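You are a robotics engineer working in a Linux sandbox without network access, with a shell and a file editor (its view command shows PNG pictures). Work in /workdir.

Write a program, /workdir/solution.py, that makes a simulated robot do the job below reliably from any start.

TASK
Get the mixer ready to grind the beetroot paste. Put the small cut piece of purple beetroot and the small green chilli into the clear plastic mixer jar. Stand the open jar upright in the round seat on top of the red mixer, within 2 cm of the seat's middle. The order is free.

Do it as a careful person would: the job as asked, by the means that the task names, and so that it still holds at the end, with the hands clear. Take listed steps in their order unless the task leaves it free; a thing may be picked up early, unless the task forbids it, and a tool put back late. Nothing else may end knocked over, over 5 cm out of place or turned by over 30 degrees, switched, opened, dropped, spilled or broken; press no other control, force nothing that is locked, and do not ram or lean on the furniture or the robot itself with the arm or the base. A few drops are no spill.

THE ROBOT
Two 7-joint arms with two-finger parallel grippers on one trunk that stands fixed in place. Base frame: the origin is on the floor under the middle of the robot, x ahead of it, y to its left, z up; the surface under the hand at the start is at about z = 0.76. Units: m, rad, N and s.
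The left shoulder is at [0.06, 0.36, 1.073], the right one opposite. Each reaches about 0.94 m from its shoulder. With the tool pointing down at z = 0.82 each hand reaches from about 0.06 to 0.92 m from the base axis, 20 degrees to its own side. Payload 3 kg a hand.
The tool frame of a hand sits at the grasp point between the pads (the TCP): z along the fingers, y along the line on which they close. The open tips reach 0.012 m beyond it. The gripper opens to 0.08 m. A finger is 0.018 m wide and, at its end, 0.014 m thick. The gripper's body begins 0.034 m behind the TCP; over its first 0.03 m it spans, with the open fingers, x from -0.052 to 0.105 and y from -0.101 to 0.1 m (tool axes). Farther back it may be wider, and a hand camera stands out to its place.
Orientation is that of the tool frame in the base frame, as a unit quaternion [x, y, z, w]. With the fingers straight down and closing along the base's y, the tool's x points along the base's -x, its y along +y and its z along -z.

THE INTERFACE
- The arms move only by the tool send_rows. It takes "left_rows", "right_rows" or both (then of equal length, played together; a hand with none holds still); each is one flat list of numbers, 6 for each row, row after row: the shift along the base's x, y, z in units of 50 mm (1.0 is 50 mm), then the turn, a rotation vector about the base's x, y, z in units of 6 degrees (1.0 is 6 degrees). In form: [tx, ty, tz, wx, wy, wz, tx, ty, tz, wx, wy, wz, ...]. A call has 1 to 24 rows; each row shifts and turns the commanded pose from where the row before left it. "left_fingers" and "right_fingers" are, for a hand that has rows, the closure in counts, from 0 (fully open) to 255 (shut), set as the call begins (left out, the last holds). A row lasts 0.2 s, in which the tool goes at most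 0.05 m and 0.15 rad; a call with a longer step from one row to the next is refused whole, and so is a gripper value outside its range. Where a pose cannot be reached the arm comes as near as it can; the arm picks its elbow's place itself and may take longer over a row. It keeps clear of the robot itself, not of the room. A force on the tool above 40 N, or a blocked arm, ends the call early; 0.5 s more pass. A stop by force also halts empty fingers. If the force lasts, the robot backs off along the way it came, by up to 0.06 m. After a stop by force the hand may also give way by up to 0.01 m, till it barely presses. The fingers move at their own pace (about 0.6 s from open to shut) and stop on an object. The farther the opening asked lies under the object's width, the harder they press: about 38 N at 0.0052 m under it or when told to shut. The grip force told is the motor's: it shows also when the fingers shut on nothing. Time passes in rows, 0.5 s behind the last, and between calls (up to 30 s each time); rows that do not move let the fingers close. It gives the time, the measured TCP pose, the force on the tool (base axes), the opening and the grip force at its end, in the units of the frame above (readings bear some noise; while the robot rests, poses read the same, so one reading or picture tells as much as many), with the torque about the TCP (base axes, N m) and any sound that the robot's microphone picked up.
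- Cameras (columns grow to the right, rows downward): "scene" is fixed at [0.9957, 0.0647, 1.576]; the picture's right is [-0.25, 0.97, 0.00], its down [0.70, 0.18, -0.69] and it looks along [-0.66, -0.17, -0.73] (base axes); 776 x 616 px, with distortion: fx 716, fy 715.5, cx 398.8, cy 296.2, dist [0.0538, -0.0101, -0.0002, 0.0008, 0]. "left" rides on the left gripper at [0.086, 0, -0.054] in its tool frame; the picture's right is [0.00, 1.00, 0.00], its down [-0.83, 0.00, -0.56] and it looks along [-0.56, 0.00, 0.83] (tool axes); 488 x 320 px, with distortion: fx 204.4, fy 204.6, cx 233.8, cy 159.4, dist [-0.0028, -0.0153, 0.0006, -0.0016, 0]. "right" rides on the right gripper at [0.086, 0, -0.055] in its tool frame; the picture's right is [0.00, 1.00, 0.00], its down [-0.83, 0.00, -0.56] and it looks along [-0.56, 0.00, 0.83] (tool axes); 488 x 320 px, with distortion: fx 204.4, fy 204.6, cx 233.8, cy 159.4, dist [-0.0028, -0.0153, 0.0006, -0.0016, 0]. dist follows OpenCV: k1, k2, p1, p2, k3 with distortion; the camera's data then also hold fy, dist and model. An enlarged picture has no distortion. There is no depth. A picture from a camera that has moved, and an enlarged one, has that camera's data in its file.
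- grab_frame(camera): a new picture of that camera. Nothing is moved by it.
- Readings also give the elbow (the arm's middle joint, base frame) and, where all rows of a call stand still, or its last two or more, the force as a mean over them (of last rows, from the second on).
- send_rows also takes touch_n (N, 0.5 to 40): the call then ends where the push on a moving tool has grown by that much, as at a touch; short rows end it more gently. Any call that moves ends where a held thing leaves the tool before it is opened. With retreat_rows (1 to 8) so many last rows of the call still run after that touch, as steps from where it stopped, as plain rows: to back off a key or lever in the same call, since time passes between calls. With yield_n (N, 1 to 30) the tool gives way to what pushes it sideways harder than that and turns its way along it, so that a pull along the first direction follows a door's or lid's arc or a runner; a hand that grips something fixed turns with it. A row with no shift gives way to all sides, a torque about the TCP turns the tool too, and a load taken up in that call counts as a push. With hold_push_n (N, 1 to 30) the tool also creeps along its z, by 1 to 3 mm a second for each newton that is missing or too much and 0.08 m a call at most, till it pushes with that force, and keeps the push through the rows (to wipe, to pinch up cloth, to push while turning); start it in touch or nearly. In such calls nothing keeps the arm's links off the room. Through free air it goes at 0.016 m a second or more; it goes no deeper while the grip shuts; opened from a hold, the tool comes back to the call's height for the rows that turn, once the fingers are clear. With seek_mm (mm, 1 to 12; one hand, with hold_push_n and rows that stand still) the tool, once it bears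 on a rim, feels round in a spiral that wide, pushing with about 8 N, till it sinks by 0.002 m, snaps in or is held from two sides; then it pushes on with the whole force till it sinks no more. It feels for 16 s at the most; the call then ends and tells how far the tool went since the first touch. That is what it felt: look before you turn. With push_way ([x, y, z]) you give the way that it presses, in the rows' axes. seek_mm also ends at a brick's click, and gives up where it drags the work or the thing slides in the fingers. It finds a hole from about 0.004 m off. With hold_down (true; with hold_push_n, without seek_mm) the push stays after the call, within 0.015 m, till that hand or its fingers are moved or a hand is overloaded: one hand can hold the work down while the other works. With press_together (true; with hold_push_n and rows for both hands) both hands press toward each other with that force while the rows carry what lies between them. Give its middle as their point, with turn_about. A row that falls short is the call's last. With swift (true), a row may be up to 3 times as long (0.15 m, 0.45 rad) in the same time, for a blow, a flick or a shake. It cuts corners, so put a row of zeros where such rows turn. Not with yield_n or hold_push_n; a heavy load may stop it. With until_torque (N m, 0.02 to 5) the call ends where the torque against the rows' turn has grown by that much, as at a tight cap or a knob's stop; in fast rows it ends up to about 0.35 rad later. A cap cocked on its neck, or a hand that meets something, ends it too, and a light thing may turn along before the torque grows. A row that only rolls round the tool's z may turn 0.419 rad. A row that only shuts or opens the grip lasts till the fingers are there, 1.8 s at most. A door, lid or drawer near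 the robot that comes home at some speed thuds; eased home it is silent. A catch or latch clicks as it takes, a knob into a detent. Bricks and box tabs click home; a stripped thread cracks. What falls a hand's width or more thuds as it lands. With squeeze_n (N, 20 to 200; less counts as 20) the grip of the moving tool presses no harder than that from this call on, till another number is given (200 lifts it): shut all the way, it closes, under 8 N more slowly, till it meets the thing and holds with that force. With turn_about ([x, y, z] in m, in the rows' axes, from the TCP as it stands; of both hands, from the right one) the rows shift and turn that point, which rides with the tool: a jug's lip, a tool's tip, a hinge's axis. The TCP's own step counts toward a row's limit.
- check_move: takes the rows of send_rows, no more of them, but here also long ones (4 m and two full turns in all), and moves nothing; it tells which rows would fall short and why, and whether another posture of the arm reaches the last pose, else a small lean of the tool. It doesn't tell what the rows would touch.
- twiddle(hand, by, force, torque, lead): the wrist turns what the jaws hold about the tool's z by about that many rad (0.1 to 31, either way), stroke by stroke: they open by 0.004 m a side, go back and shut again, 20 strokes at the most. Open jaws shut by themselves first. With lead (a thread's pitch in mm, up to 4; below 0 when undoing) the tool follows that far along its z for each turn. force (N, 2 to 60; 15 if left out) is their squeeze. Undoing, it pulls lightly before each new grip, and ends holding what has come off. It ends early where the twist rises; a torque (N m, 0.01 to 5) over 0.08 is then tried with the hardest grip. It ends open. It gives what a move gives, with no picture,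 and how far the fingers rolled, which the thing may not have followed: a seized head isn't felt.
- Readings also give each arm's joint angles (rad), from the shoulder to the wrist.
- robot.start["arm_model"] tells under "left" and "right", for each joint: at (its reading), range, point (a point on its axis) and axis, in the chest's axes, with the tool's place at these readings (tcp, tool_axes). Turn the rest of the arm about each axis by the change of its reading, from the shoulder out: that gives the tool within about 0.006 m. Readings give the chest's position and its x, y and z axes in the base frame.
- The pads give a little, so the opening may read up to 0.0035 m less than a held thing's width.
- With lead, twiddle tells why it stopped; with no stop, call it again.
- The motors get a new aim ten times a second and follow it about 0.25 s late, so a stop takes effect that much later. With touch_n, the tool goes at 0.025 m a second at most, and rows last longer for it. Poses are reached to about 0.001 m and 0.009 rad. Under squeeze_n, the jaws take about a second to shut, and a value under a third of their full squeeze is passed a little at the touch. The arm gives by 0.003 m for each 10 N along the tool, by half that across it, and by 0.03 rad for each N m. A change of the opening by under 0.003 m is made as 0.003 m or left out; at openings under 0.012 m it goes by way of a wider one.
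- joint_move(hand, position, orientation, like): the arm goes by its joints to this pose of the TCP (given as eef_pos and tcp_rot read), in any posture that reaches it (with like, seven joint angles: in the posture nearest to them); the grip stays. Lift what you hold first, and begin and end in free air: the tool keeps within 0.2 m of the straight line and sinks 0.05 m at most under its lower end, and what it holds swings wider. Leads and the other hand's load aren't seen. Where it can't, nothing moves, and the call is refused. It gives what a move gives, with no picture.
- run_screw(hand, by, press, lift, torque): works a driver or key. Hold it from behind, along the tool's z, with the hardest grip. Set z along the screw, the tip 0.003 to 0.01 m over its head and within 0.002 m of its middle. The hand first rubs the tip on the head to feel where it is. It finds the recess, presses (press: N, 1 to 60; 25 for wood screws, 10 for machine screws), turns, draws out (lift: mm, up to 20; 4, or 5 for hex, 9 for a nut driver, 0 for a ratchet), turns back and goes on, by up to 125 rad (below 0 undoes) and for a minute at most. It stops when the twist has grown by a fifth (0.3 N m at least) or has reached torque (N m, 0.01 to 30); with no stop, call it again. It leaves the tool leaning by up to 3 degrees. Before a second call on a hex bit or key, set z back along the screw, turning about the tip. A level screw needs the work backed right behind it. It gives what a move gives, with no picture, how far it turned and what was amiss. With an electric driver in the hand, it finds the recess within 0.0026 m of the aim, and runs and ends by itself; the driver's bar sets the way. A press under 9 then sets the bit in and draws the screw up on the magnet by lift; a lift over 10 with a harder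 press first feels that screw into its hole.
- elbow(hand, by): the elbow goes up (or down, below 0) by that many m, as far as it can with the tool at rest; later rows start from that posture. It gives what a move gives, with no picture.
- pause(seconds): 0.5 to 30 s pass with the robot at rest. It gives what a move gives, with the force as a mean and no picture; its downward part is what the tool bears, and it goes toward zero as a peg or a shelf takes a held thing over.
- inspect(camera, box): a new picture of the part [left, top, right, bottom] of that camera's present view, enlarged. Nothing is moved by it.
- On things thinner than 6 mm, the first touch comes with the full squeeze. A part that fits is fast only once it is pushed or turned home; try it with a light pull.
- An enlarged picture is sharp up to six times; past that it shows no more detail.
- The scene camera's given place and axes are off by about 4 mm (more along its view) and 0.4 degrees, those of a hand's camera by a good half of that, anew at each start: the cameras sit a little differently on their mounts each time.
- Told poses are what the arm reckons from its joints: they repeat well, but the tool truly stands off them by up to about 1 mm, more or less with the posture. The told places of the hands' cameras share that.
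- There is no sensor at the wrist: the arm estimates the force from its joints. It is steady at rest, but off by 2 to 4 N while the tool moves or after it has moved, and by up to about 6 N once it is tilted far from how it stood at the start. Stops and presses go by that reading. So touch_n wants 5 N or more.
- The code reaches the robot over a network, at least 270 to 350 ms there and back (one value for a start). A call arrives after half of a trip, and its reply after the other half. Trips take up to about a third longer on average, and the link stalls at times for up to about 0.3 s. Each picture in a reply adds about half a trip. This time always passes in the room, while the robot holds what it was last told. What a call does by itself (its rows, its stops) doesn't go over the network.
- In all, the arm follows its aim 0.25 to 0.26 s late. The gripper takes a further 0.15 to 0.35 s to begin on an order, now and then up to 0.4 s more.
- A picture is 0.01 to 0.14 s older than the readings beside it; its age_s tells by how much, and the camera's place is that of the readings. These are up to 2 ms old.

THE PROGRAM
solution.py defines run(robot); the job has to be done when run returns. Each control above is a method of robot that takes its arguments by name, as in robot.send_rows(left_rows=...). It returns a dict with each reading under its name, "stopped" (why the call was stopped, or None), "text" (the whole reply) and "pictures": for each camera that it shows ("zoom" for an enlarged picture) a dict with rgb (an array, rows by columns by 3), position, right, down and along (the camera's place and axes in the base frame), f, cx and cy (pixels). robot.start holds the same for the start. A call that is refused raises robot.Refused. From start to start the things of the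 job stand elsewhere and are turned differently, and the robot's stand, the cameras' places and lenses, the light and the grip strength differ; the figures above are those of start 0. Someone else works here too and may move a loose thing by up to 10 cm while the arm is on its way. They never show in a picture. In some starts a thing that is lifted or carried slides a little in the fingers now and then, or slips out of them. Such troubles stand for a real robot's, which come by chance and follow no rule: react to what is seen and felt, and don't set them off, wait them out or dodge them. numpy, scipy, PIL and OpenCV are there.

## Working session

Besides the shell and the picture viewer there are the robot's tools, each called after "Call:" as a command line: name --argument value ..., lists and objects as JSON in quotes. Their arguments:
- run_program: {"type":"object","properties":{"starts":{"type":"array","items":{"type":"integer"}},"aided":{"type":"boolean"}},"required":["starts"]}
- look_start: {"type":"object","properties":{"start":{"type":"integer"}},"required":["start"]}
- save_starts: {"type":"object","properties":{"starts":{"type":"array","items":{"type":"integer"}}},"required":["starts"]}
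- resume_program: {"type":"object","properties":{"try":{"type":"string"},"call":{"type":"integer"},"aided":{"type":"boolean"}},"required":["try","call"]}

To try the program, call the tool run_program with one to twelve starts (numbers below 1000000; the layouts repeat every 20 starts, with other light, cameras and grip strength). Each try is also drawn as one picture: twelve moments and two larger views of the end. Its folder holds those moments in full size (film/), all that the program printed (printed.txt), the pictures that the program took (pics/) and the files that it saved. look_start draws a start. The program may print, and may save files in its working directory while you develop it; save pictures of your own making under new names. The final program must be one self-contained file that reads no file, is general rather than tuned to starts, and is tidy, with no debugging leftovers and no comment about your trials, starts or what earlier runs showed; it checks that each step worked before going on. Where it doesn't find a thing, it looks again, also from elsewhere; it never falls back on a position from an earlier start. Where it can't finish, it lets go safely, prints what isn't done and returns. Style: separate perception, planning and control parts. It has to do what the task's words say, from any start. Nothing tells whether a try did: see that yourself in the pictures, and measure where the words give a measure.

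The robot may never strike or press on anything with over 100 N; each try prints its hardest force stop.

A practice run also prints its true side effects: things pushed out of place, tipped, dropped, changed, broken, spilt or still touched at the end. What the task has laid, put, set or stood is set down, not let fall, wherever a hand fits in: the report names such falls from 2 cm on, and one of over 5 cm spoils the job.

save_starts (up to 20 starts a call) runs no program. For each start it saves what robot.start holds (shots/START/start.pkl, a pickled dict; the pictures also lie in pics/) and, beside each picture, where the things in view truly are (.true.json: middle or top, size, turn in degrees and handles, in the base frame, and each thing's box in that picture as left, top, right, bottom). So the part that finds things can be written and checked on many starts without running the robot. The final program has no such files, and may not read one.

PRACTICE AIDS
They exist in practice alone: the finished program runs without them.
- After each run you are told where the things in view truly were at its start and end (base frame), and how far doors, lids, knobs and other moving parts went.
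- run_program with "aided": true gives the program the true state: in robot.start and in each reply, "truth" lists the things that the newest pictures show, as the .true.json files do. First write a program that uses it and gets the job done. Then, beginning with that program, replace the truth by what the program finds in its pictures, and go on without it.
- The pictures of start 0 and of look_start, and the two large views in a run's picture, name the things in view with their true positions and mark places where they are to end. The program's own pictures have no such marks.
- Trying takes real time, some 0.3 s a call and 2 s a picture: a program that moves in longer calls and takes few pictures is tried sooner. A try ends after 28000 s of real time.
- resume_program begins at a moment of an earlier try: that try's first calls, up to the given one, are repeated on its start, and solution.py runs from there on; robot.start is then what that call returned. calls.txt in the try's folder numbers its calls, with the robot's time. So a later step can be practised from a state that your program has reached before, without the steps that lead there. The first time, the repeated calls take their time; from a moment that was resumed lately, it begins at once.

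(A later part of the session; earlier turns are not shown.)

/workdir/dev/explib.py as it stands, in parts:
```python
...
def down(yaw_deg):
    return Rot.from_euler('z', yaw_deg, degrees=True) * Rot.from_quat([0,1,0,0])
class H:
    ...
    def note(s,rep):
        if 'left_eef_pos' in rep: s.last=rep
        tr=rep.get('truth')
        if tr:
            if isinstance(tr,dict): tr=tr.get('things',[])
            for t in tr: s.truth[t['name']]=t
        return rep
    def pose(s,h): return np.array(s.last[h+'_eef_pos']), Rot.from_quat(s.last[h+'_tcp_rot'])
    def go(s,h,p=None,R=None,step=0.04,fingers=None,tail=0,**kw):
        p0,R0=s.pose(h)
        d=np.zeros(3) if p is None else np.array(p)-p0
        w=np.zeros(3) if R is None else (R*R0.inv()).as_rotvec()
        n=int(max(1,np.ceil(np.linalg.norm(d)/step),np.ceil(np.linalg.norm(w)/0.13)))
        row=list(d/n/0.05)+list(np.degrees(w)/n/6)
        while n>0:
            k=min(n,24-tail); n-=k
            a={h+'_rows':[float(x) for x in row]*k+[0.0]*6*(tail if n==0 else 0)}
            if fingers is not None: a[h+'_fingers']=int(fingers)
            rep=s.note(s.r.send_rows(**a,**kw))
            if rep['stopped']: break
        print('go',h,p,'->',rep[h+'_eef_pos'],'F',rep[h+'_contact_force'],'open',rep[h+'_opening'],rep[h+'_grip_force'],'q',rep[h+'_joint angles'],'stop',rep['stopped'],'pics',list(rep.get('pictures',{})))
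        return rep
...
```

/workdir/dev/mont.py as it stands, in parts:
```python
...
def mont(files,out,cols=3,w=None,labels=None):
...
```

View /workdir/out/a.png

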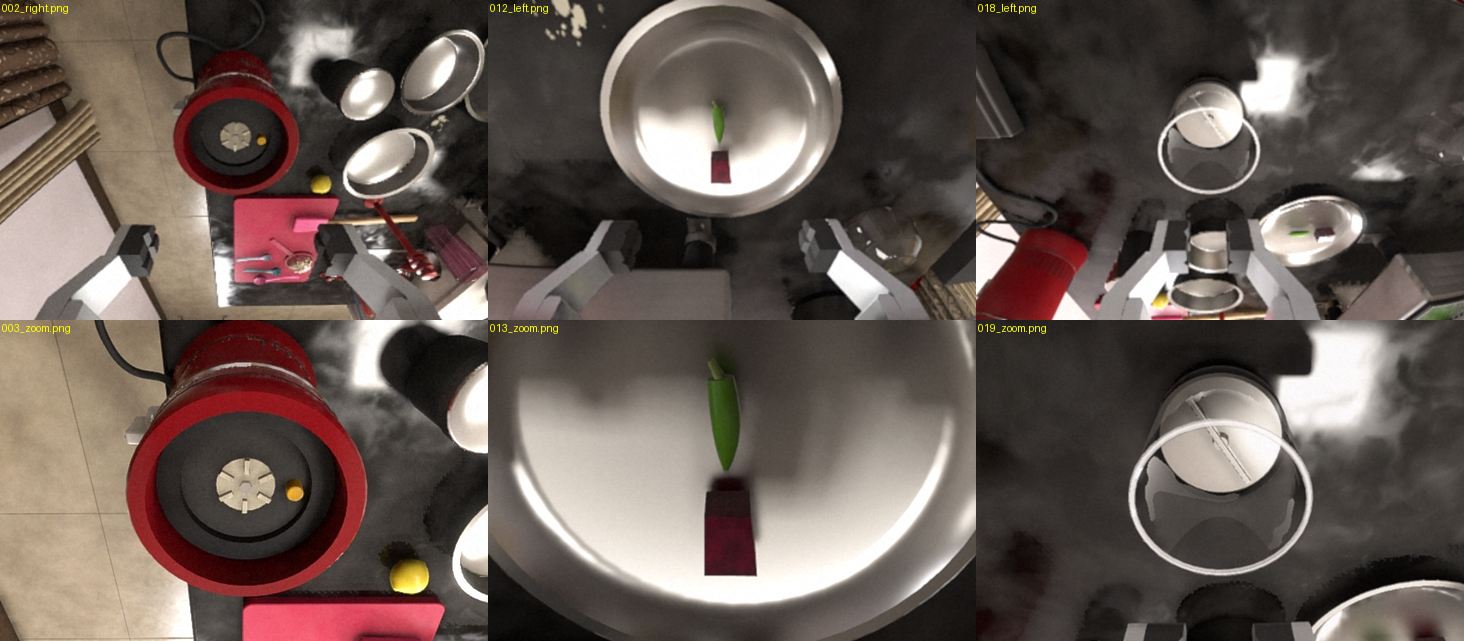

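View /workdir/out/b.png

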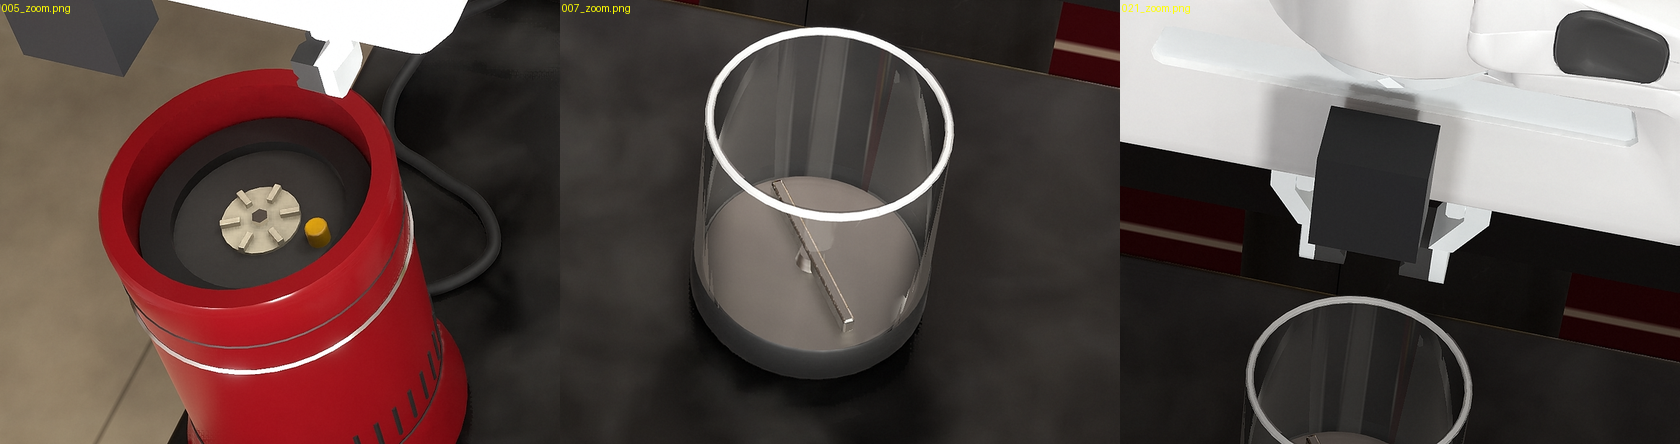

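```bash
cd /workdir; cat > dev/pv.py <<'E'
import json, numpy as np, cv2
from PIL import Image
def load(path):
    d=json.load(open(path[:-4]+'.json'))
    for k in ('position','right','down','along','dist'):
        if k in d: d[k]=np.array(d[k],float)
    d['rgb']=np.array(Image.open(path).convert('RGB'))
    return d
def project(p,P):
    v=np.asarray(P,float)-p['position']; z=v@p['along']; x=v@p['right']/z; y=v@p['down']/z
    if p.get('dist') is not None:
        k1,k2,p1,p2,k3=p['dist']; r2=x*x+y*y; g=1+r2*(k1+r2*(k2+r2*k3))
        x,y=x*g+2*p1*x*y+p2*(r2+2*x*x), y*g+p1*(r2+2*y*y)+2*p2*x*y
    return np.stack([p['cx']+p['f']*x,p['cy']+p.get('fy',p['f'])*y],-1)
def rect(p,c,e1,e2,half,res):
    a=np.arange(-half,half+res/2,res)
    P=np.array(c)+a[None,:,None]*np.array(e1)+a[:,None,None]*np.array(e2)
    u=project(p,P).astype(np.float32)
    return cv2.remap(p['rgb'],u[...,0],u[...,1],cv2.INTER_CUBIC)
def grid(im,half,res,step=0.01):
    im=im.copy()
    for t in np.arange(-np.floor(half/step+1e-6)*step,half,step):
        k=int(round((t+half)/res)); col=(0,255,255) if abs(t)<1e-6 else (0,140,0)
        cv2.line(im,(k,0),(k,im.shape[0]),col,1); cv2.line(im,(0,k),(im.shape[1],k),col,1)
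    return im
E
python3 - <<'E'
import sys; sys.path.insert(0,'dev')
from pv import *; from mont import mont
P='runs/002_start0/pics/'
h,r=0.06,0.00025
a=grid(rect(load(P+'003_zoom.png'),[0.626,-0.253,0.93],[0,1,0],[1,0,0],h,r),h,r)
b=grid(rect(load(P+'019_zoom.png'),[0.383,0.015,0.845],[0,1,0],[1,0,0],h,r),h,r)
c=grid(rect(load(P+'019_zoom.png'),[0.383,0.015,0.773],[0,1,0],[1,0,0],h,r),h,r)
d=grid(rect(load(P+'021_zoom.png'),[0.3828+0.009,0.015,0.92],[0,1,0],[0,0,-1],h,r),h,r)
e=grid(rect(load(P+'018_left.png'),[0.3828-0.009,0.015,0.92],[0,1,0],[0,0,-1],h,r),h,r)
f=grid(rect(load(P+'013_zoom.png'),[0.58,0.18,0.772],[0,1,0],[1,0,0],h,r),h,r)
mont([a,b,c,d,e,f],'out/a.png',3)
E
```

```text
(no output)
```

View /workdir/out/a.png

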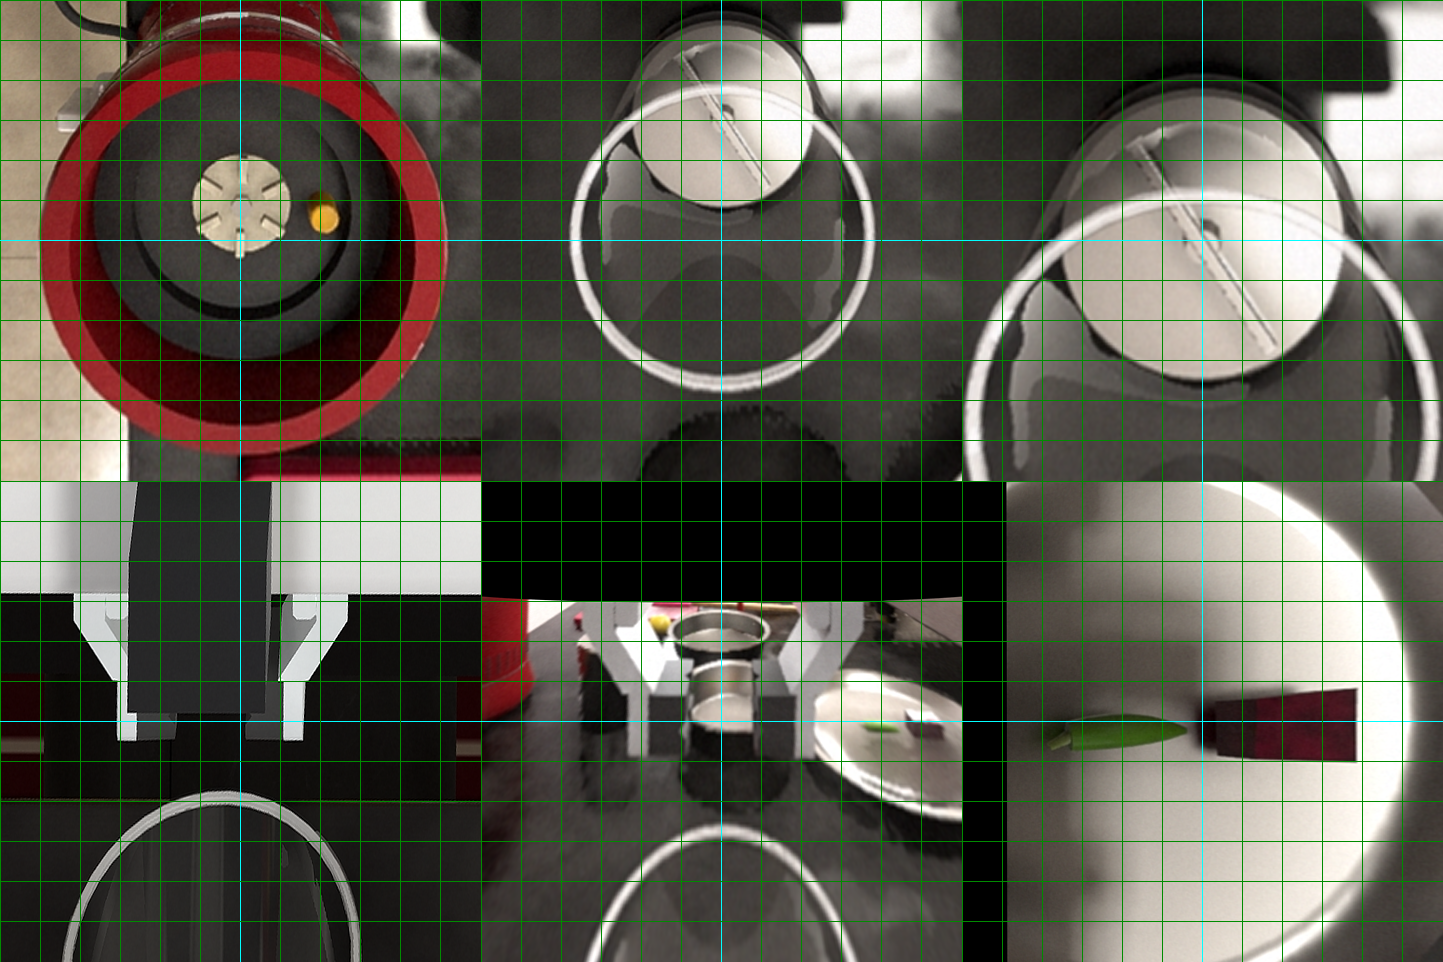

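```bash
cd /workdir; cat dev/explib.py > solution.py; cat >> solution.py <<'E'
import json
def cnt(w): return int(round(255*(1-w/0.08)))
LOG=[]
def snap(h,cam,tag):
    rep=h.note(h.r.grab_frame(camera=cam))
    seen={t['name']:t for t in rep['truth']}
    p=rep['pictures'][cam]
    LOG.append(dict(tag=tag,cam=cam,pic=p,truth=dict(h.truth),seen=list(seen),state={k:v for k,v in rep.items() if k.startswith(('left_','right_','time'))}))
    print('  SNAP',tag,'t',rep.get('time'),{n:(seen[n]['centre'],seen[n].get('yaw'),seen[n].get('tilt')) for n in ('beetroot piece','green chilli','mixer jar','mini mixer') if n in seen})
def C(h,n): return np.array(h.truth[n]['centre'])
def run(robot):
    try: job(robot)
    finally: pickle.dump(LOG,open('log.pkl','wb'))
def job(robot):
    h=H(robot)
    h.go('right',[0.45,-0.40,1.15],down(0))
    J=C(h,'mixer jar')
    h.go('left',[J[0],J[1],1.03],down(0))
    h.go('left',[J[0],J[1],0.92],down(0)); snap(h,'left','jar0')
    J=C(h,'mixer jar')
    h.go('left',[J[0],J[1],0.92],down(-90)); snap(h,'left','jar90')
    h.go('left',[J[0],J[1],0.96],down(0))
    for name,w,up in (('beetroot piece',0.036,0.004),('green chilli',0.028,0.001)):
      for attempt in range(3):
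        snap(h,'scene','before')
        P=C(h,name)
        h.go('left',[P[0],P[1],0.96],down(0),fingers=cnt(w)); snap(h,'left','piece_high')
        for k in range(3):
            P=C(h,name); yaw=h.truth[name]['yaw']; yaw=(yaw+80)%180-80
            h.go('left',[P[0],P[1],0.90],down(yaw)); snap(h,'left','piece_mid')
            if np.linalg.norm(C(h,name)-P)>0.003: continue
            h.go('left',[P[0],P[1],0.83],down(yaw)); snap(h,'left','piece_low')
            if np.linalg.norm(C(h,name)-P)>0.003: continue
            h.go('left',[P[0],P[1],0.787],down(yaw),touch_n=6); snap(h,'left','piece_at')
            if np.linalg.norm(C(h,name)-P)>0.003: h.go('left',[P[0],P[1],0.9]); continue
            break
        h.go('left',[P[0],P[1],0.765],step=0.0015,touch_n=5)
        p,_=h.pose('left')
        h.go('left',[P[0],P[1],p[2]+up+0.001])
        h.go('left',fingers=255,squeeze_n=20)
        snap(h,'left','held0')
        r=h.go('left',[P[0],P[1],0.89],step=0.02); snap(h,'left','held1')
        if h.last['left_opening']<0.003: print('LOST'); h.go('left',[P[0],P[1],0.96]); continue
        J=C(h,'mixer jar')
        r=h.go('left',[J[0],J[1],0.90],down(0),step=0.025); snap(h,'left','jar_held')
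        if h.last['left_opening']<0.003: print('LOST'); h.go('left',[J[0],J[1],0.96]); continue
        J=C(h,'mixer jar')
        h.go('left',[J[0],J[1],0.87],down(0)); snap(h,'left','jar_held_low')
        r=h.go('left',[J[0],J[1],0.808],step=0.003,touch_n=5)
        p,_=h.pose('left')
        h.go('left',[J[0],J[1],max(p[2]+0.006,0.822)])
        snap(h,'left','in_jar')
        h.go('left',fingers=cnt(h.last['left_opening']+0.006),tail=3)
        h.go('left',[J[0],J[1],0.92]); snap(h,'left','after')
        h.go('left',[J[0],J[1],0.96])
        if np.linalg.norm((C(h,name)-C(h,'mixer jar'))[:2])<0.035: break
    h.go('left',[0.42,0.36,1.12],down(0))
    for attempt in range(2):
        snap(h,'scene','before_jar')
        J=C(h,'mixer jar')
        h.go('right',[J[0],J[1],1.05],down(0),fingers=0)
        for k in range(3):
            J=C(h,'mixer jar')
            h.go('right',[J[0],J[1],0.92],down(0)); snap(h,'right','jar0')
            if np.linalg.norm(C(h,'mixer jar')-J)>0.002: continue
            h.go('right',[J[0],J[1],0.865],down(0)); snap(h,'right','jar_low')
            if np.linalg.norm(C(h,'mixer jar')-J)<0.002: break
        h.go('right',[J[0],J[1],0.865],down(0))
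        h.go('right',[J[0],J[1],0.822],step=0.004,touch_n=5)
        h.go('right',fingers=255,squeeze_n=40); snap(h,'right','jar_grip')
        h.go('right',[J[0],J[1],1.02],step=0.02); snap(h,'right','jar_up')
        if h.last['right_opening']<0.06: print('LOST JAR'); continue
        S=np.array(h.truth['mixer seat']['top'])
        h.go('right',[S[0],S[1],1.02],step=0.02); snap(h,'right','seat_hover')
        if h.last['right_opening']<0.06: print('LOST JAR'); continue
        S=np.array(h.truth['mixer seat']['top'])
        h.go('right',[S[0],S[1],1.005],step=0.02); snap(h,'right','seat_low')
        h.go('right',[S[0],S[1],0.96],step=0.002,touch_n=7); snap(h,'right','seated')
        h.go('right',fingers=0,tail=3)
        h.go('right',[S[0],S[1],1.06],step=0.015); snap(h,'right','done')
        break
    h.go('right',[0.5,-0.36,1.15]); snap(h,'scene','end')
E
sed -i "s/print('go',h,p,/print('go',h,None if p is None else np.round(p,3),/; s/,'q',rep\[h+'_joint angles'\]//; s/,'pics',list(rep.get('pictures',{})))/,[l for l in rep['text'].split('\\\\n') if 'sound' in l or 'hear' in l])/" solution.py dev/explib.py; grep -n "print('go'" solution.py
```

```text
28:        print('go',h,None if p is None else np.round(p,3),'->',rep[h+'_eef_pos'],'F',rep[h+'_contact_force'],'open',rep[h+'_opening'],rep[h+'_grip_force'],'stop',rep['stopped'],[l for l in rep['text'].split('\n') if 'sound' in l or 'hear' in l])
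```

Call:
run_program --starts '[0,1,2]' --aided true

```text
start 0: the program ran to its end; ended at 139 s after 83 calls; force stops 0; side effects: none; picture: runs/003_start0/film.png
truly, at the start (base frame, m): beetroot piece middle [0.58, 0.2, 0.772], turned 90.0 degrees; mixer jar middle [0.383, 0.015, 0.802], turned 34.0 degrees; green chilli middle [0.582, 0.16, 0.768], turned 93.0 degrees; mixer seat top [0.626, -0.253, 0.91], turned 177.0 degrees; mixer safety pin middle [0.627, -0.23, 0.909], slid to -0.0 (shut 0.0, open 0.004); mixer drive coupling middle [0.626, -0.253, 0.907], turned to 0.0 degrees (shut 0.0, open 360.0); mini mixer middle [0.626, -0.253, 0.845], turned 177.0 degrees; mixer knob middle [0.623, -0.31, 0.839], turned to 0.0 degrees (shut 0.0, open 60.0); banana leaf middle [0.709, 0.453, 0.95], its own corners [[0.77, 0.351, 0.954], [0.752, 0.564, 0.955], [0.648, 0.555, 0.959], [0.666, 0.342, 0.958]], 100% lying open; canister lid middle [0.61, -0.1, 0.832], turned 90.0 degrees; steel spoon middle [0.784, 0.379, 0.953], turned 92.0 degrees; big burner knob middle [0.56, 0.453, 0.843], turned to 0.0 degrees (shut 0.0, open 160.0); white plate middle [0.735, 0.453, 0.944], turned 90.0 degrees; small steel plate middle [0.58, 0.17, 0.769], turned 90.0 degrees; mixer jar lid middle [0.4, 0.3, 0.781], turned 90.0 degrees; steel canister middle [0.61, -0.1, 0.797], turned 90.0 degrees
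truly, at the end (base frame, m): beetroot piece middle [0.624, -0.252, 0.938], turned 1.0 degrees; mixer jar middle [0.625, -0.252, 0.953], turned 34.0 degrees; green chilli middle [0.626, -0.252, 0.948], turned -2.0 degrees; mixer seat top [0.626, -0.253, 0.91], turned 177.0 degrees; mixer rotor middle [0.625, -0.252, 0.927], turned to 0.0 degrees (shut 0.0, open 360.0); big burner knob middle [0.56, 0.453, 0.843], turned to 0.0 degrees (shut 0.0, open 160.0); mixer knob middle [0.623, -0.31, 0.839], turned to 0.0 degrees (shut 0.0, open 60.0); mixer jar lid middle [0.4, 0.3, 0.781], turned 90.0 degrees; banana leaf middle [0.709, 0.453, 0.95], its own corners [[0.77, 0.351, 0.954], [0.752, 0.564, 0.955], [0.648, 0.555, 0.959], [0.666, 0.342, 0.958]], 100% lying open; batter tub middle [0.4, 0.5, 0.813], turned 90.0 degrees; mini mixer middle [0.626, -0.253, 0.845], turned 177.0 degrees; white plate middle [0.735, 0.453, 0.944], turned 90.0 degrees; mixer cord middle [0.518, -0.279, 0.771]; mixer plug middle [0.355, -0.24, 0.794], turned 90.0 degrees; steel spoon middle [0.784, 0.379, 0.953], turned 92.0 degrees; canister lid middle [0.61, -0.1, 0.832], turned 90.0 degrees
truly, parts that move: mixer safety pin slides from 0 (shut) to 4 (open) mm: -0 at the start, -0 to 2.4 on the way, 2.4 at the end; mixer drive coupling turns from 0 (shut) to 360 (open) degrees: 0 at the start, 0 to 0 on the way, 0 at the end; mixer knob turns from 0 (shut) to 60 (open) degrees: 0 at the start, 0 to 0 on the way, 0 at the end; big burner knob turns from 0 (shut) to 160 (open) degrees: 0 at the start, 0 to 0 on the way, 0 at the end; mixer rotor turns from 0 (shut) to 360 (open) degrees: 0 at the start, 0 to 0 on the way, 0 at the end
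.8219] F [-0.2, -1.6, 0.6] open 0.08 0.1 stop None []
go right None -> [0.3845, 0.0142, 0.8218] F [-0.1, -1.5, 0.7] open 0.075 38.0 stop None []
  SNAP jar_grip t None {'beetroot piece': ([0.382, 0.015, 0.787], 1.0, 0), 'green chilli': ([0.384, 0.014, 0.797], -2.0, 68), 'mixer jar': ([0.384, 0.015, 0.802], 34.0, 0)}
go right [0.384 0.014 1.02 ] -> [0.383, 0.0145, 1.0202] F [-1.1, 0.2, -1.1] open 0.075 38.1 stop None []
  SNAP jar_up t None {'beetroot piece': ([0.381, 0.015, 0.985], 1.0, 0), 'green chilli': ([0.382, 0.015, 0.995], -2.0, 68), 'mixer jar': ([0.382, 0.015, 1.001], 34.0, 0)}
go right [ 0.626 -0.253  1.02 ] -> [0.6273, -0.2539, 1.0205] F [-0.2, 0.2, -0.7] open 0.075 38.3 stop None []
  SNAP seat_hover t None {'beetroot piece': ([0.625, -0.253, 0.985], 1.0, 0), 'green chilli': ([0.627, -0.254, 0.995], -2.0, 68), 'mixer jar': ([0.627, -0.253, 1.001], 34.0, 0), 'mini mixer': ([0.626, -0.253, 0.845], 177.0, 0)}
go right [ 0.626 -0.253  1.005] -> [0.6259, -0.2525, 1.0046] F [-0.1, 0.9, -0.7] open 0.075 37.7 stop None []
  SNAP seat_low t None {'beetroot piece': ([0.624, -0.252, 0.97], 1.0, 0), 'green chilli': ([0.625, -0.253, 0.98], -2.0, 68), 'mixer jar': ([0.625, -0.252, 0.985], 34.0, 0), 'mini mixer': ([0.626, -0.253, 0.845], 177.0, 0)}
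go right [ 0.626 -0.253  0.96 ] -> [0.6259, -0.2528, 0.9729] F [-1.2, 0.5, 0.7] open 0.075 37.5 stop stopped in row 20 (right hand): the force on the tool changed by as much as was asked; the commanded pose now lies on the row's line, as far along as the tool got []
  SNAP seated t None {'beetroot piece': ([0.624, -0.252, 0.938], 1.0, 0), 'green chilli': ([0.626, -0.253, 0.948], -2.0, 68), 'mixer jar': ([0.625, -0.252, 0.954], 34.0, 0), 'mini mixer': ([0.626, -0.253, 0.845], 177.0, 0)}
go right None -> [0.6259, -0.2528, 0.9729] F [-1.3, 0.4, 0.7] open 0.08 0.1 stop None []
go right [ 0.626 -0.253  1.06 ] -> [0.6254, -0.2529, 1.0602] F [-1.3, -0.2, -0.8] open 0.08 0.0 stop None []
  SNAP done t None {'beetroot piece': ([0.624, -0.252, 0.938], 1.0, 0), 'green chilli': ([0.626, -0.252, 0.948], -2.0, 68), 'mixer jar': ([0.625, -0.252, 0.953], 34.0, 0), 'mini mixer': ([0.626, -0.253, 0.845], 177.0, 0)}
go right [ 0.5  -0.36  1.15] -> [0.5, -0.3601, 1.1494] F [-0.7, -1.1, 0.7] open 0.08 0.0 stop None []
  SNAP end t None {'beetroot piece': ([0.624, -0.252, 0.938], 1.0, 0), 'green chilli': ([0.626, -0.252, 0.948], -2.0, 68), 'mixer jar': ([0.625, -0.252, 0.953], 34.0, 0), 'mini mixer': ([0.626, -0.253, 0.845], 177.0, 0)}

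start 1: the program ran to its end; ended at 217 s after 144 calls; force stops 1, the hardest at 80 N; side effects: beet plate was pushed out of place; picture: runs/003_start1/film.png
truly, at the start (base frame, m): beetroot piece middle [0.63, 0.15, 0.772], turned 90.0 degrees; mixer jar middle [0.453, -0.079, 0.802], turned 68.0 degrees; green chilli middle [0.632, 0.111, 0.768], turned 93.0 degrees; mixer seat top [0.647, -0.288, 0.91], turned -16.0 degrees; mixer safety pin middle [0.641, -0.31, 0.909], slid to -0.0 (shut 0.0, open 0.004); mixer drive coupling middle [0.647, -0.288, 0.907], turned to 0.0 degrees (shut 0.0, open 360.0); steel spoon middle [0.834, 0.329, 0.953], turned 92.0 degrees; banana leaf middle [0.759, 0.403, 0.95], its own corners [[0.82, 0.301, 0.954], [0.802, 0.514, 0.955], [0.698, 0.505, 0.959], [0.716, 0.292, 0.958]], 100% lying open; white plate middle [0.785, 0.403, 0.944], turned 90.0 degrees; mini mixer middle [0.647, -0.288, 0.845], turned -16.0 degrees; mixer knob middle [0.663, -0.232, 0.839], turned to 0.0 degrees (shut 0.0, open 60.0); small steel plate middle [0.63, 0.12, 0.769], turned 90.0 degrees; big burner knob middle [0.61, 0.403, 0.843], turned to 0.0 degrees (shut 0.0, open 160.0); canister lid middle [0.66, -0.15, 0.832], turned 90.0 degrees; mixer plug middle [0.405, -0.29, 0.794], turned 90.0 degrees; mixer cord middle [0.557, -0.21, 0.769]
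truly, at the end (base frame, m): beetroot piece middle [0.667, -0.294, 0.931], turned 60.0 degrees; mixer jar middle [0.647, -0.288, 0.953], turned 117.0 degrees; green chilli middle [0.546, 0.14, 0.768], turned 90.0 degrees; mixer seat top [0.647, -0.288, 0.91], turned -16.0 degrees; mixer rotor middle [0.647, -0.288, 0.927], turned to -5.4 degrees (shut 0.0, open 360.0); batter tub middle [0.45, 0.45, 0.813], turned 90.0 degrees; mini mixer middle [0.647, -0.288, 0.845], turned -16.0 degrees; mixer jar lid middle [0.45, 0.25, 0.781], turned 90.0 degrees; mixer plug middle [0.405, -0.29, 0.794], turned 90.0 degrees; mixer knob middle [0.663, -0.232, 0.839], turned to 0.0 degrees (shut 0.0, open 60.0); banana leaf middle [0.759, 0.403, 0.95], its own corners [[0.82, 0.301, 0.954], [0.802, 0.514, 0.955], [0.698, 0.505, 0.959], [0.716, 0.292, 0.958]], 100% lying open; white plate middle [0.785, 0.403, 0.944], turned 90.0 degrees; canister lid middle [0.66, -0.15, 0.832], turned 90.0 degrees; mixer cord middle [0.557, -0.21, 0.769]; small steel plate middle [0.582, 0.163, 0.769], turned 90.0 degrees; steel canister middle [0.66, -0.15, 0.797], turned 90.0 degrees
truly, parts that move: mixer safety pin slides from 0 (shut) to 4 (open) mm: -0 at the start, -0 to 2.4 on the way, 2.4 at the end; mixer drive coupling turns from 0 (shut) to 360 (open) degrees: 0 at the start, 0 to 0 on the way, 0 at the end; mixer knob turns from 0 (shut) to 60 (open) degrees: 0 at the start, 0 to 0 on the way, 0 at the end; big burner knob turns from 0 (shut) to 160 (open) degrees: 0 at the start, 0 to 0 on the way, 0 at the end; mixer rotor turns from 0 (shut) to 360 (open) degrees: 0 at the start, -5.4 to 0.3 on the way, -5.4 at the end
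ow lies on the row's line, as far along as the tool got []
go right None -> [0.5906, 0.0761, 0.8295] F [-1.1, 0.8, 0.6] open 0.075 33.1 stop None []
  SNAP jar_grip t None {'beetroot piece': ([0.61, 0.07, 0.798], 60.0, 0), 'green chilli': ([0.546, 0.14, 0.768], 90.0, 7), 'mixer jar': ([0.59, 0.076, 0.82], 117.0, 0)}
go right [0.59  0.076 1.02 ] -> [0.5889, 0.0763, 1.0202] F [-0.6, 1.3, -3.7] open 0.075 33.1 stop None []
  SNAP jar_up t None {'beetroot piece': ([0.609, 0.071, 0.988], 60.0, 0), 'green chilli': ([0.546, 0.14, 0.768], 90.0, 7), 'mixer jar': ([0.588, 0.076, 1.011], 117.0, 0)}
go right [ 0.647 -0.288  1.02 ] -> [0.6479, -0.2883, 1.0197] F [-1.4, 1.1, -2.8] open 0.075 32.6 stop None []
  SNAP seat_hover t None {'beetroot piece': ([0.667, -0.294, 0.988], 60.0, 0), 'green chilli': ([0.546, 0.14, 0.768], 90.0, 7), 'mixer jar': ([0.647, -0.289, 1.01], 117.0, 0), 'mini mixer': ([0.647, -0.288, 0.845], -16.0, 0)}
go right [ 0.647 -0.288  1.005] -> [0.6473, -0.2876, 1.0051] F [-0.8, 0.7, -1.4] open 0.075 33.1 stop None []
  SNAP seat_low t None {'beetroot piece': ([0.667, -0.293, 0.973], 60.0, 0), 'green chilli': ([0.546, 0.14, 0.768], 90.0, 7), 'mixer jar': ([0.647, -0.288, 0.996], 117.0, 0), 'mini mixer': ([0.647, -0.288, 0.845], -16.0, 0)}
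go right [ 0.647 -0.288  0.96 ] -> [0.6473, -0.2883, 0.963] F [-1.6, -0.1, -0.1] open 0.075 32.9 stop stopped in row 23 (right hand): the force on the tool changed by as much as was asked; the commanded pose now lies on the row's line, as far along as the tool got []
  SNAP seated t None {'beetroot piece': ([0.667, -0.294, 0.931], 60.0, 0), 'green chilli': ([0.546, 0.14, 0.768], 90.0, 7), 'mixer jar': ([0.647, -0.288, 0.954], 117.0, 0), 'mini mixer': ([0.647, -0.288, 0.845], -16.0, 0)}
go right None -> [0.6473, -0.2883, 0.963] F [-1.3, 0.1, -0.4] open 0.08 0.0 stop None []
go right [ 0.647 -0.288  1.06 ] -> [0.6472, -0.2882, 1.0603] F [-1.2, 0.2, -1.1] open 0.08 0.1 stop None []
  SNAP done t None {'beetroot piece': ([0.667, -0.294, 0.931], 60.0, 0), 'green chilli': ([0.546, 0.14, 0.768], 90.0, 7), 'mixer jar': ([0.647, -0.288, 0.953], 117.0, 0), 'mini mixer': ([0.647, -0.288, 0.845], -16.0, 0)}
go right [ 0.5  -0.36  1.15] -> [0.5011, -0.3606, 1.1492] F [-2.5, 0.7, -0.9] open 0.08 0.1 stop None []
  SNAP end t None {'beetroot piece': ([0.667, -0.294, 0.931], 60.0, 0), 'green chilli': ([0.546, 0.14, 0.768], 90.0, 7), 'mixer jar': ([0.647, -0.288, 0.953], 117.0, 0), 'mini mixer': ([0.647, -0.288, 0.845], -16.0, 0)}

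start 2: the program ran to its end; ended at 135 s after 83 calls; force stops 0; side effects: none; picture: runs/003_start2/film.png
truly, at the start (base frame, m): beetroot piece middle [0.68, 0.1, 0.772], turned 90.0 degrees; mixer jar middle [0.463, -0.049, 0.802], turned 177.0 degrees; green chilli middle [0.682, 0.061, 0.768], turned 93.0 degrees; mixer seat top [0.614, -0.321, 0.91], turned -84.0 degrees; mixer drive coupling middle [0.614, -0.321, 0.907], turned to 0.0 degrees (shut 0.0, open 360.0); mini mixer middle [0.614, -0.321, 0.845], turned -84.0 degrees; mixer plug middle [0.455, -0.34, 0.794], turned 90.0 degrees; mixer knob middle [0.672, -0.315, 0.839], turned to 0.0 degrees (shut 0.0, open 60.0); banana leaf middle [0.809, 0.353, 0.95], its own corners [[0.87, 0.252, 0.954], [0.852, 0.464, 0.955], [0.748, 0.455, 0.959], [0.766, 0.242, 0.958]], 100% lying open; big burner knob middle [0.66, 0.353, 0.843], turned to 0.0 degrees (shut 0.0, open 160.0); mixer jar lid middle [0.5, 0.2, 0.781], turned 90.0 degrees; canister lid middle [0.71, -0.2, 0.832], turned 90.0 degrees; mixer cord middle [0.609, -0.264, 0.771]; white plate middle [0.835, 0.353, 0.944], turned 90.0 degrees; batter tub middle [0.5, 0.4, 0.813], turned 90.0 degrees; steel spoon middle [0.884, 0.279, 0.953], turned 92.0 degrees
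truly, at the end (base frame, m): beetroot piece middle [0.588, -0.319, 0.936], turned -172.0 degrees; mixer jar middle [0.61, -0.32, 0.959], turned -94.0 degrees; green chilli middle [0.687, 0.062, 0.768], turned 92.0 degrees; mixer seat top [0.614, -0.321, 0.91], turned -84.0 degrees; mixer rotor middle [0.617, -0.32, 0.933], turned to 0.1 degrees (shut 0.0, open 360.0); batter tub middle [0.5, 0.4, 0.813], turned 90.0 degrees; mini mixer middle [0.614, -0.321, 0.845], turned -84.0 degrees; mixer plug middle [0.455, -0.34, 0.794], turned 90.0 degrees; big burner knob middle [0.66, 0.353, 0.843], turned to 0.0 degrees (shut 0.0, open 160.0); mixer jar lid middle [0.5, 0.2, 0.781], turned 90.0 degrees; mixer cord middle [0.609, -0.264, 0.771]; canister lid middle [0.71, -0.2, 0.832], turned 90.0 degrees; banana leaf middle [0.809, 0.353, 0.95], its own corners [[0.87, 0.252, 0.954], [0.852, 0.464, 0.955], [0.748, 0.455, 0.959], [0.766, 0.242, 0.958]], 100% lying open; steel canister middle [0.71, -0.2, 0.797], turned 90.0 degrees
truly, parts that move: mixer drive coupling turns from 0 (shut) to 360 (open) degrees: 0 at the start, 0 to 0 on the way, 0 at the end; mixer knob turns from 0 (shut) to 60 (open) degrees: 0 at the start, 0 to 0 on the way, 0 at the end; big burner knob turns from 0 (shut) to 160 (open) degrees: 0 at the start, 0 to 0 on the way, 0 at the end; mixer rotor turns from 0 (shut) to 360 (open) degrees: 0 at the start, 0 to 0.1 on the way, 0.1 at the end; mixer safety pin slides from 0 (shut) to 4 (open) mm: -0 at the start, -0 to -0 on the way, -0 at the end
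88, 0.8236] F [0.0, 2.1, 1.9] open 0.0799 0.1 stop None []
go right None -> [0.6692, 0.0588, 0.8231] F [-0.6, 1.4, 2.5] open 0.0748 34.7 stop None []
  SNAP jar_grip t None {'beetroot piece': ([0.646, 0.057, 0.79], -171.0, 100), 'mixer jar': ([0.669, 0.058, 0.812], -93.0, 10)}
go right [0.669 0.058 1.02 ] -> [0.6685, 0.0575, 1.0185] F [-1.3, 1.1, -1.6] open 0.0751 34.2 stop None []
  SNAP jar_up t None {'beetroot piece': ([0.645, 0.056, 0.986], -172.0, 100), 'green chilli': ([0.687, 0.062, 0.768], 92.0, 63), 'mixer jar': ([0.668, 0.057, 1.008], -93.0, 10)}
go right [ 0.614 -0.321  1.02 ] -> [0.6146, -0.3205, 1.0204] F [0.0, 1.5, -0.4] open 0.0751 34.1 stop None []
  SNAP seat_hover t None {'beetroot piece': ([0.591, -0.323, 0.987], -171.0, 100), 'green chilli': ([0.687, 0.062, 0.768], 92.0, 63), 'mixer jar': ([0.614, -0.321, 1.009], -93.0, 10), 'mini mixer': ([0.614, -0.321, 0.845], -84.0, 0)}
go right [ 0.614 -0.321  1.005] -> [0.6143, -0.3215, 1.0054] F [-0.3, 0.8, -2.0] open 0.0751 33.9 stop None []
  SNAP seat_low t None {'beetroot piece': ([0.591, -0.323, 0.973], -171.0, 100), 'green chilli': ([0.687, 0.062, 0.768], 92.0, 63), 'mixer jar': ([0.613, -0.322, 0.994], -93.0, 10), 'mini mixer': ([0.614, -0.321, 0.845], -84.0, 0)}
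go right [ 0.614 -0.321  0.96 ] -> [0.614, -0.3209, 0.9778] F [-1.5, 0.7, 1.0] open 0.0751 33.9 stop stopped in row 16 (right hand): the force on the tool changed by as much as was asked; the commanded pose now lies on the row's line, as far along as the tool got []
  SNAP seated t None {'beetroot piece': ([0.59, -0.323, 0.945], -172.0, 100), 'green chilli': ([0.687, 0.062, 0.768], 92.0, 63), 'mixer jar': ([0.613, -0.321, 0.967], -93.0, 10), 'mini mixer': ([0.614, -0.321, 0.845], -84.0, 0)}
go right None -> [0.614, -0.321, 0.9778] F [-1.1, 0.8, 0.7] open 0.0799 0.1 stop None []
go right [ 0.614 -0.321  1.06 ] -> [0.6136, -0.3212, 1.059] F [-0.3, 0.7, -2.0] open 0.0799 0.0 stop None []
  SNAP done t None {'beetroot piece': ([0.588, -0.319, 0.936], -172.0, 104), 'green chilli': ([0.687, 0.062, 0.768], 92.0, 63), 'mixer jar': ([0.61, -0.32, 0.959], -94.0, 14), 'mini mixer': ([0.614, -0.321, 0.845], -84.0, 0)}
go right [ 0.5  -0.36  1.15] -> [0.5011, -0.3595, 1.1504] F [0.7, 1.3, 0.4] open 0.0799 0.0 stop None []
  SNAP end t None {'beetroot piece': ([0.588, -0.319, 0.936], -172.0, 104), 'green chilli': ([0.687, 0.062, 0.768], 92.0, 63), 'mixer jar': ([0.61, -0.32, 0.959], -94.0, 14), 'mini mixer': ([0.614, -0.321, 0.845], -84.0, 0)}
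```

```bash
cd /workdir; sed -i 's/stopped in row \([0-9]*\).*/TOUCH\1/' runs/003_start*/printed.txt; head -36 runs/003_start0/printed.txt | cut -c1-190 | sed "s/'beetroot piece'/B/; s/'green chilli'/C/; s/'mixer jar'/J/; s/, 'mini mixer.*//" | tail -26; echo ======; sed -n 6,52p runs/003_start2/printed.txt | sed "s/'beetroot piece'/B/; s/'green chilli'/C/; s/'mixer jar'/J/; s/, 'mini mixer.*//" | cut -c1-170
```

```text
go left [0.58 0.2  0.9 ] -> [0.579, 0.2005, 0.9001] F [0.9, 0.5, 0.6] open 0.0357 0.0 stop None []
  SNAP piece_mid t None {B: ([0.58, 0.2, 0.772], 90.0, 0), C: ([0.582, 0.16, 0.768], 93.0, 63), J: ([0.383, 0.015, 0.802], 34.0, 0)}
go left [0.58 0.2  0.83] -> [0.5796, 0.1998, 0.8302] F [0.8, 0.9, 0.5] open 0.0357 0.1 stop None []
  SNAP piece_low t None {B: ([0.58, 0.2, 0.772], 90.0, 0), C: ([0.582, 0.16, 0.768], 93.0, 63), J: ([0.383, 0.015, 0.802], 34.0, 0)}
go left [0.58  0.2   0.787] -> [0.58, 0.2002, 0.7865] F [1.6, -0.4, 2.0] open 0.0357 0.1 stop None []
  SNAP piece_at t None {B: ([0.58, 0.2, 0.772], 90.0, 0), C: ([0.582, 0.16, 0.768], 93.0, 63), J: ([0.383, 0.015, 0.802], 34.0, 0)}
go left [0.58  0.2   0.765] -> [0.5805, 0.1995, 0.7761] F [1.2, 0.4, -0.5] open 0.0357 0.2 stop TOUCH11
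go left [0.58  0.2   0.781] -> [0.5793, 0.2007, 0.7805] F [0.7, 1.3, -1.0] open 0.0357 0.2 stop None []
go left None -> [0.5796, 0.2006, 0.7808] F [0.9, 1.3, -0.7] open 0.0167 17.1 stop None []
  SNAP held0 t None {B: ([0.58, 0.2, 0.772], 91.0, 0), C: ([0.582, 0.16, 0.768], 93.0, 63), J: ([0.383, 0.015, 0.802], 34.0, 0)}
go left [0.58 0.2  0.89] -> [0.5801, 0.1994, 0.8905] F [0.7, -1.1, -0.8] open 0.0167 17.2 stop None []
  SNAP held1 t None {B: ([0.581, 0.199, 0.882], 91.0, 0), C: ([0.582, 0.16, 0.768], 93.0, 63), J: ([0.383, 0.015, 0.802], 34.0, 0)}
go left [0.383 0.015 0.9  ] -> [0.382, 0.0152, 0.899] F [1.1, 0.2, -0.8] open 0.0167 16.4 stop None []
  SNAP jar_held t None {B: ([0.382, 0.015, 0.891], 1.0, 0), C: ([0.582, 0.16, 0.768], 93.0, 63), J: ([0.383, 0.015, 0.802], 34.0, 0)
go left [0.383 0.015 0.87 ] -> [0.3827, 0.0149, 0.8703] F [0.4, 0.5, 0.4] open 0.0167 17.0 stop None []
  SNAP jar_held_low t None {B: ([0.383, 0.015, 0.861], 1.0, 0), C: ([0.582, 0.16, 0.768], 93.0, 63), J: ([0.383, 0.015, 0.802], 34.0, 0)
go left [0.383 0.015 0.808] -> [0.384, 0.0147, 0.8219] F [0.9, 0.9, -0.4] open 0.0165 18.9 stop TOUCH18
go left [0.383 0.015 0.828] -> [0.3825, 0.0152, 0.8284] F [0.2, 0.5, -1.3] open 0.0165 19.2 stop None []
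  SNAP in_jar t None {B: ([0.382, 0.015, 0.82], 1.0, 0), C: ([0.582, 0.16, 0.768], 93.0, 63), J: ([0.384, 0.015, 0.802], 34.0, 0)
go left None -> [0.3826, 0.0153, 0.8285] F [-0.1, 0.8, -1.1] open 0.0226 0.1 stop None []
go left [0.383 0.015 0.92 ] -> [0.3826, 0.0153, 0.9194] F [-0.2, 0.0, -0.9] open 0.0226 0.2 stop None []
  SNAP after t None {B: ([0.382, 0.015, 0.787], 1.0, 0), C: ([0.582, 0.16, 0.768], 93.0, 63), J: ([0.384, 0.015, 0.802], 34.0, 0)
go left [0.383 0.015 0.96 ] -> [0.3827, 0.0146, 0.9599] F [1.2, -0.2, -0.3] open 0.0226 0.1 stop None []
  SNAP before t None {B: ([0.382, 0.015, 0.787], 1.0, 0), C: ([0.582, 0.16, 0.768], 93.0, 63), J: ([0.384, 0.015, 0.802], 34.0, 0)
go left [0.582 0.16  0.96 ] -> [0.582, 0.1597, 0.9607] F [1.3, 1.6, -0.1] open 0.0276 0.0 stop None []
  SNAP piece_high t None {B: ([0.382, 0.015, 0.787], 1.0, 0), C: ([0.582, 0.16, 0.768], 93.0, 63), J: ([0.384, 0.015, 0.802], 34.0, 0)}
======
  SNAP jar90 t None {B: ([0.68, 0.1, 0.772], 90.0, 0), C: ([0.682, 0.061, 0.768], 93.0, 63), J: ([0.463, -0.049, 0.802], 177.0, 0)
go left [ 0.463 -0.049  0.96 ] -> [0.463, -0.0489, 0.9592] F [-1.1, 0.5, -1.4] open 0.0799 0.0 stop None []
  SNAP before t None {B: ([0.68, 0.1, 0.772], 90.0, 0), C: ([0.682, 0.061, 0.768], 93.0, 63), J: ([0.463, -0.049, 0.802], 177.0, 0)
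go left [0.68 0.1  0.96] -> [0.6794, 0.0999, 0.9595] F [-1.8, -0.9, 0.4] open 0.0359 0.1 stop None []
  SNAP piece_high t None {B: ([0.68, 0.1, 0.772], 90.0, 0), C: ([0.682, 0.061, 0.768], 93.0, 63), J: ([0.463, -0.049, 0.802], 177.0, 0)}
go left [0.68 0.1  0.9 ] -> [0.6798, 0.1003, 0.8997] F [-1.4, 0.1, -0.3] open 0.0359 0.1 stop None []
  SNAP piece_mid t None {B: ([0.68, 0.1, 0.772], 90.0, 0), C: ([0.682, 0.061, 0.768], 93.0, 63), J: ([0.463, -0.049, 0.802], 177.0, 0)}
go left [0.68 0.1  0.83] -> [0.6802, 0.0994, 0.8298] F [-1.3, 0.9, -0.3] open 0.0359 0.0 stop None []
  SNAP piece_low t None {B: ([0.68, 0.1, 0.772], 90.0, 0), C: ([0.682, 0.061, 0.768], 93.0, 63), J: ([0.463, -0.049, 0.802], 177.0, 0)}
go left [0.68  0.1   0.787] -> [0.6804, 0.1005, 0.7876] F [-1.0, 0.3, -0.2] open 0.0359 0.0 stop None []
  SNAP piece_at t None {B: ([0.68, 0.1, 0.772], 90.0, 0), C: ([0.682, 0.061, 0.768], 93.0, 63), J: ([0.463, -0.049, 0.802], 177.0, 0)}
go left [0.68  0.1   0.765] -> [0.6801, 0.1003, 0.7758] F [-1.3, -0.7, 1.4] open 0.0359 0.0 stop TOUCH12
go left [0.68  0.1   0.781] -> [0.6799, 0.1003, 0.7801] F [-2.0, 0.5, -0.5] open 0.0359 0.0 stop None []
go left None -> [0.6799, 0.1003, 0.7805] F [-0.8, -0.5, -0.7] open 0.0165 19.6 stop None []
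  SNAP held0 t None {B: ([0.679, 0.1, 0.772], 91.0, 0), C: ([0.683, 0.06, 0.768], 93.0, 63), J: ([0.463, -0.049, 0.802], 177.0, 0)}
go left [0.68 0.1  0.89] -> [0.6795, 0.1006, 0.8904] F [-0.5, 0.7, -1.4] open 0.0165 20.2 stop None []
  SNAP held1 t None {B: ([0.679, 0.1, 0.882], 91.0, 0), C: ([0.683, 0.06, 0.768], 93.0, 63), J: ([0.463, -0.049, 0.802], 177.0, 0)}
go left [ 0.463 -0.049  0.9  ] -> [0.4622, -0.0495, 0.9001] F [1.0, 0.7, -2.7] open 0.0162 20.3 stop None []
  SNAP jar_held t None {B: ([0.462, -0.05, 0.891], 1.0, 0), C: ([0.683, 0.06, 0.768], 93.0, 63), J: ([0.463, -0.049, 0.802], 177.0, 0)
go left [ 0.463 -0.049  0.87 ] -> [0.4629, -0.0492, 0.8704] F [-2.1, -1.0, -1.3] open 0.0162 20.1 stop None []
  SNAP jar_held_low t None {B: ([0.463, -0.049, 0.861], 1.0, 0), C: ([0.683, 0.06, 0.768], 93.0, 63), J: ([0.463, -0.049, 0.802], 177.0, 0)
go left [ 0.463 -0.049  0.808] -> [0.4637, -0.0494, 0.8105] F [-0.1, 0.0, -0.2] open 0.0162 19.8 stop TOUCH21
go left [ 0.463 -0.049  0.822] -> [0.4622, -0.0484, 0.8215] F [-0.8, -0.2, -2.0] open 0.0162 19.9 stop None []
  SNAP in_jar t None {B: ([0.462, -0.049, 0.813], 1.0, 0), C: ([0.683, 0.06, 0.768], 93.0, 63), J: ([0.462, -0.049, 0.802], 177.0, 0)
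go left None -> [0.4623, -0.0484, 0.8214] F [-0.8, -0.2, -2.7] open 0.0167 0.1 stop None []
go left [ 0.463 -0.049  0.92 ] -> [0.4629, -0.0486, 0.9192] F [-1.5, -0.2, -4.4] open 0.0167 0.0 stop None []
  SNAP after t None {B: ([0.463, -0.05, 0.911], 1.0, 0), C: ([0.683, 0.06, 0.768], 93.0, 63), J: ([0.463, -0.05, 0.901], 177.0, 0)
go left [ 0.463 -0.049  0.96 ] -> [0.4629, -0.0493, 0.9609] F [-1.7, -0.6, -4.2] open 0.0167 0.0 stop None []
  SNAP before t None {B: ([0.463, -0.05, 0.952], 1.0, 0), C: ([0.683, 0.06, 0.768], 93.0, 63), J: ([0.463, -0.05, 0.942], 177.0, 0)
go left [0.683 0.06  0.96 ] -> [0.6834, 0.06, 0.9601] F [-2.3, 0.7, -1.8] open 0.0167 0.0 stop None []
  SNAP piece_high t None {B: ([0.683, 0.059, 0.952], 1.0, 1), C: ([0.683, 0.06, 0.768], 93.0, 63), J: ([0.683, 0.059, 0.941], 177.0, 0)}
go left [0.683 0.06  0.9  ] -> [0.6834, 0.0599, 0.9] F [-1.6, 0.2, -1.1] open 0.0167 0.0 stop None []
  SNAP piece_mid t None {B: ([0.683, 0.06, 0.891], 94.0, 0), C: ([0.683, 0.06, 0.768], 93.0, 63), J: ([0.683, 0.06, 0.881], -90.0, 0)}
go left [0.683 0.06  0.83 ] -> [0.6834, 0.0594, 0.8329] F [-1.3, -0.1, 3.3] open 0.0167 0.0 stop None []
  SNAP piece_low t None {B: ([0.683, 0.059, 0.824], 94.0, 0), C: ([0.685, 0.06, 0.767], 93.0, 52), J: ([0.683, 0.059, 0.814], -90.0, 0)}
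go left [0.683 0.06  0.787] -> [0.6835, 0.0593, 0.833] F [-0.7, -0.4, 1.3] open 0.0167 0.0 stop TOUCH1
  SNAP piece_at t None {B: ([0.683, 0.059, 0.824], 94.0, 0), C: ([0.685, 0.06, 0.767], 92.0, 52), J: ([0.683, 0.059, 0.814], -90.0, 0)}
go left [0.683 0.06  0.765] -> [0.6834, 0.0593, 0.8331] F [-2.0, 0.7, 0.6] open 0.0167 0.1 stop TOUCH4
go left [0.683 0.06  0.835] -> [0.6823, 0.0599, 0.8343] F [-1.0, 1.0, -2.5] open 0.0167 0.1 stop None []
go left None -> [0.6822, 0.06, 0.8343] F [-0.5, 1.4, -2.2] open 0.0165 19.0 stop None []
  SNAP held0 t None {B: ([0.681, 0.06, 0.826], 94.0, 0), C: ([0.685, 0.062, 0.768], 92.0, 51), J: ([0.682, 0.059, 0.815], -90.0, 1)}
go left [0.683 0.06  0.89 ] -> [0.6828, 0.0605, 0.891] F [0.3, 0.6, -1.6] open 0.0165 19.3 stop None []
  SNAP held1 t None {B: ([0.682, 0.06, 0.882], 94.0, 0), C: ([0.684, 0.062, 0.768], 91.0, 40), J: ([0.668, 0.057, 0.813], -90.0, 11)}
go left [0.668 0.057 0.9  ] -> [0.6694, 0.0567, 0.8997] F [-0.6, 0.6, -1.3] open 0.0165 18.9 stop None []
  SNAP jar_held t None {B: ([0.67, 0.055, 0.89], 1.0, 1), C: ([0.684, 0.062, 0.768], 91.0, 40), J: ([0.668, 0.057, 0.813], -90.0, 11)}
go left [0.668 0.057 0.87 ] -> [0.6673, 0.0571, 0.8691] F [-1.0, -0.1, -0.1] open 0.0162 18.8 stop None []
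  SNAP jar_held_low t None {B: ([0.668, 0.056, 0.861], 0.0, 0), C: ([0.684, 0.062, 0.768], 91.0, 40), J: ([0.668, 0.057, 0.813], -90.0, 11)}
```

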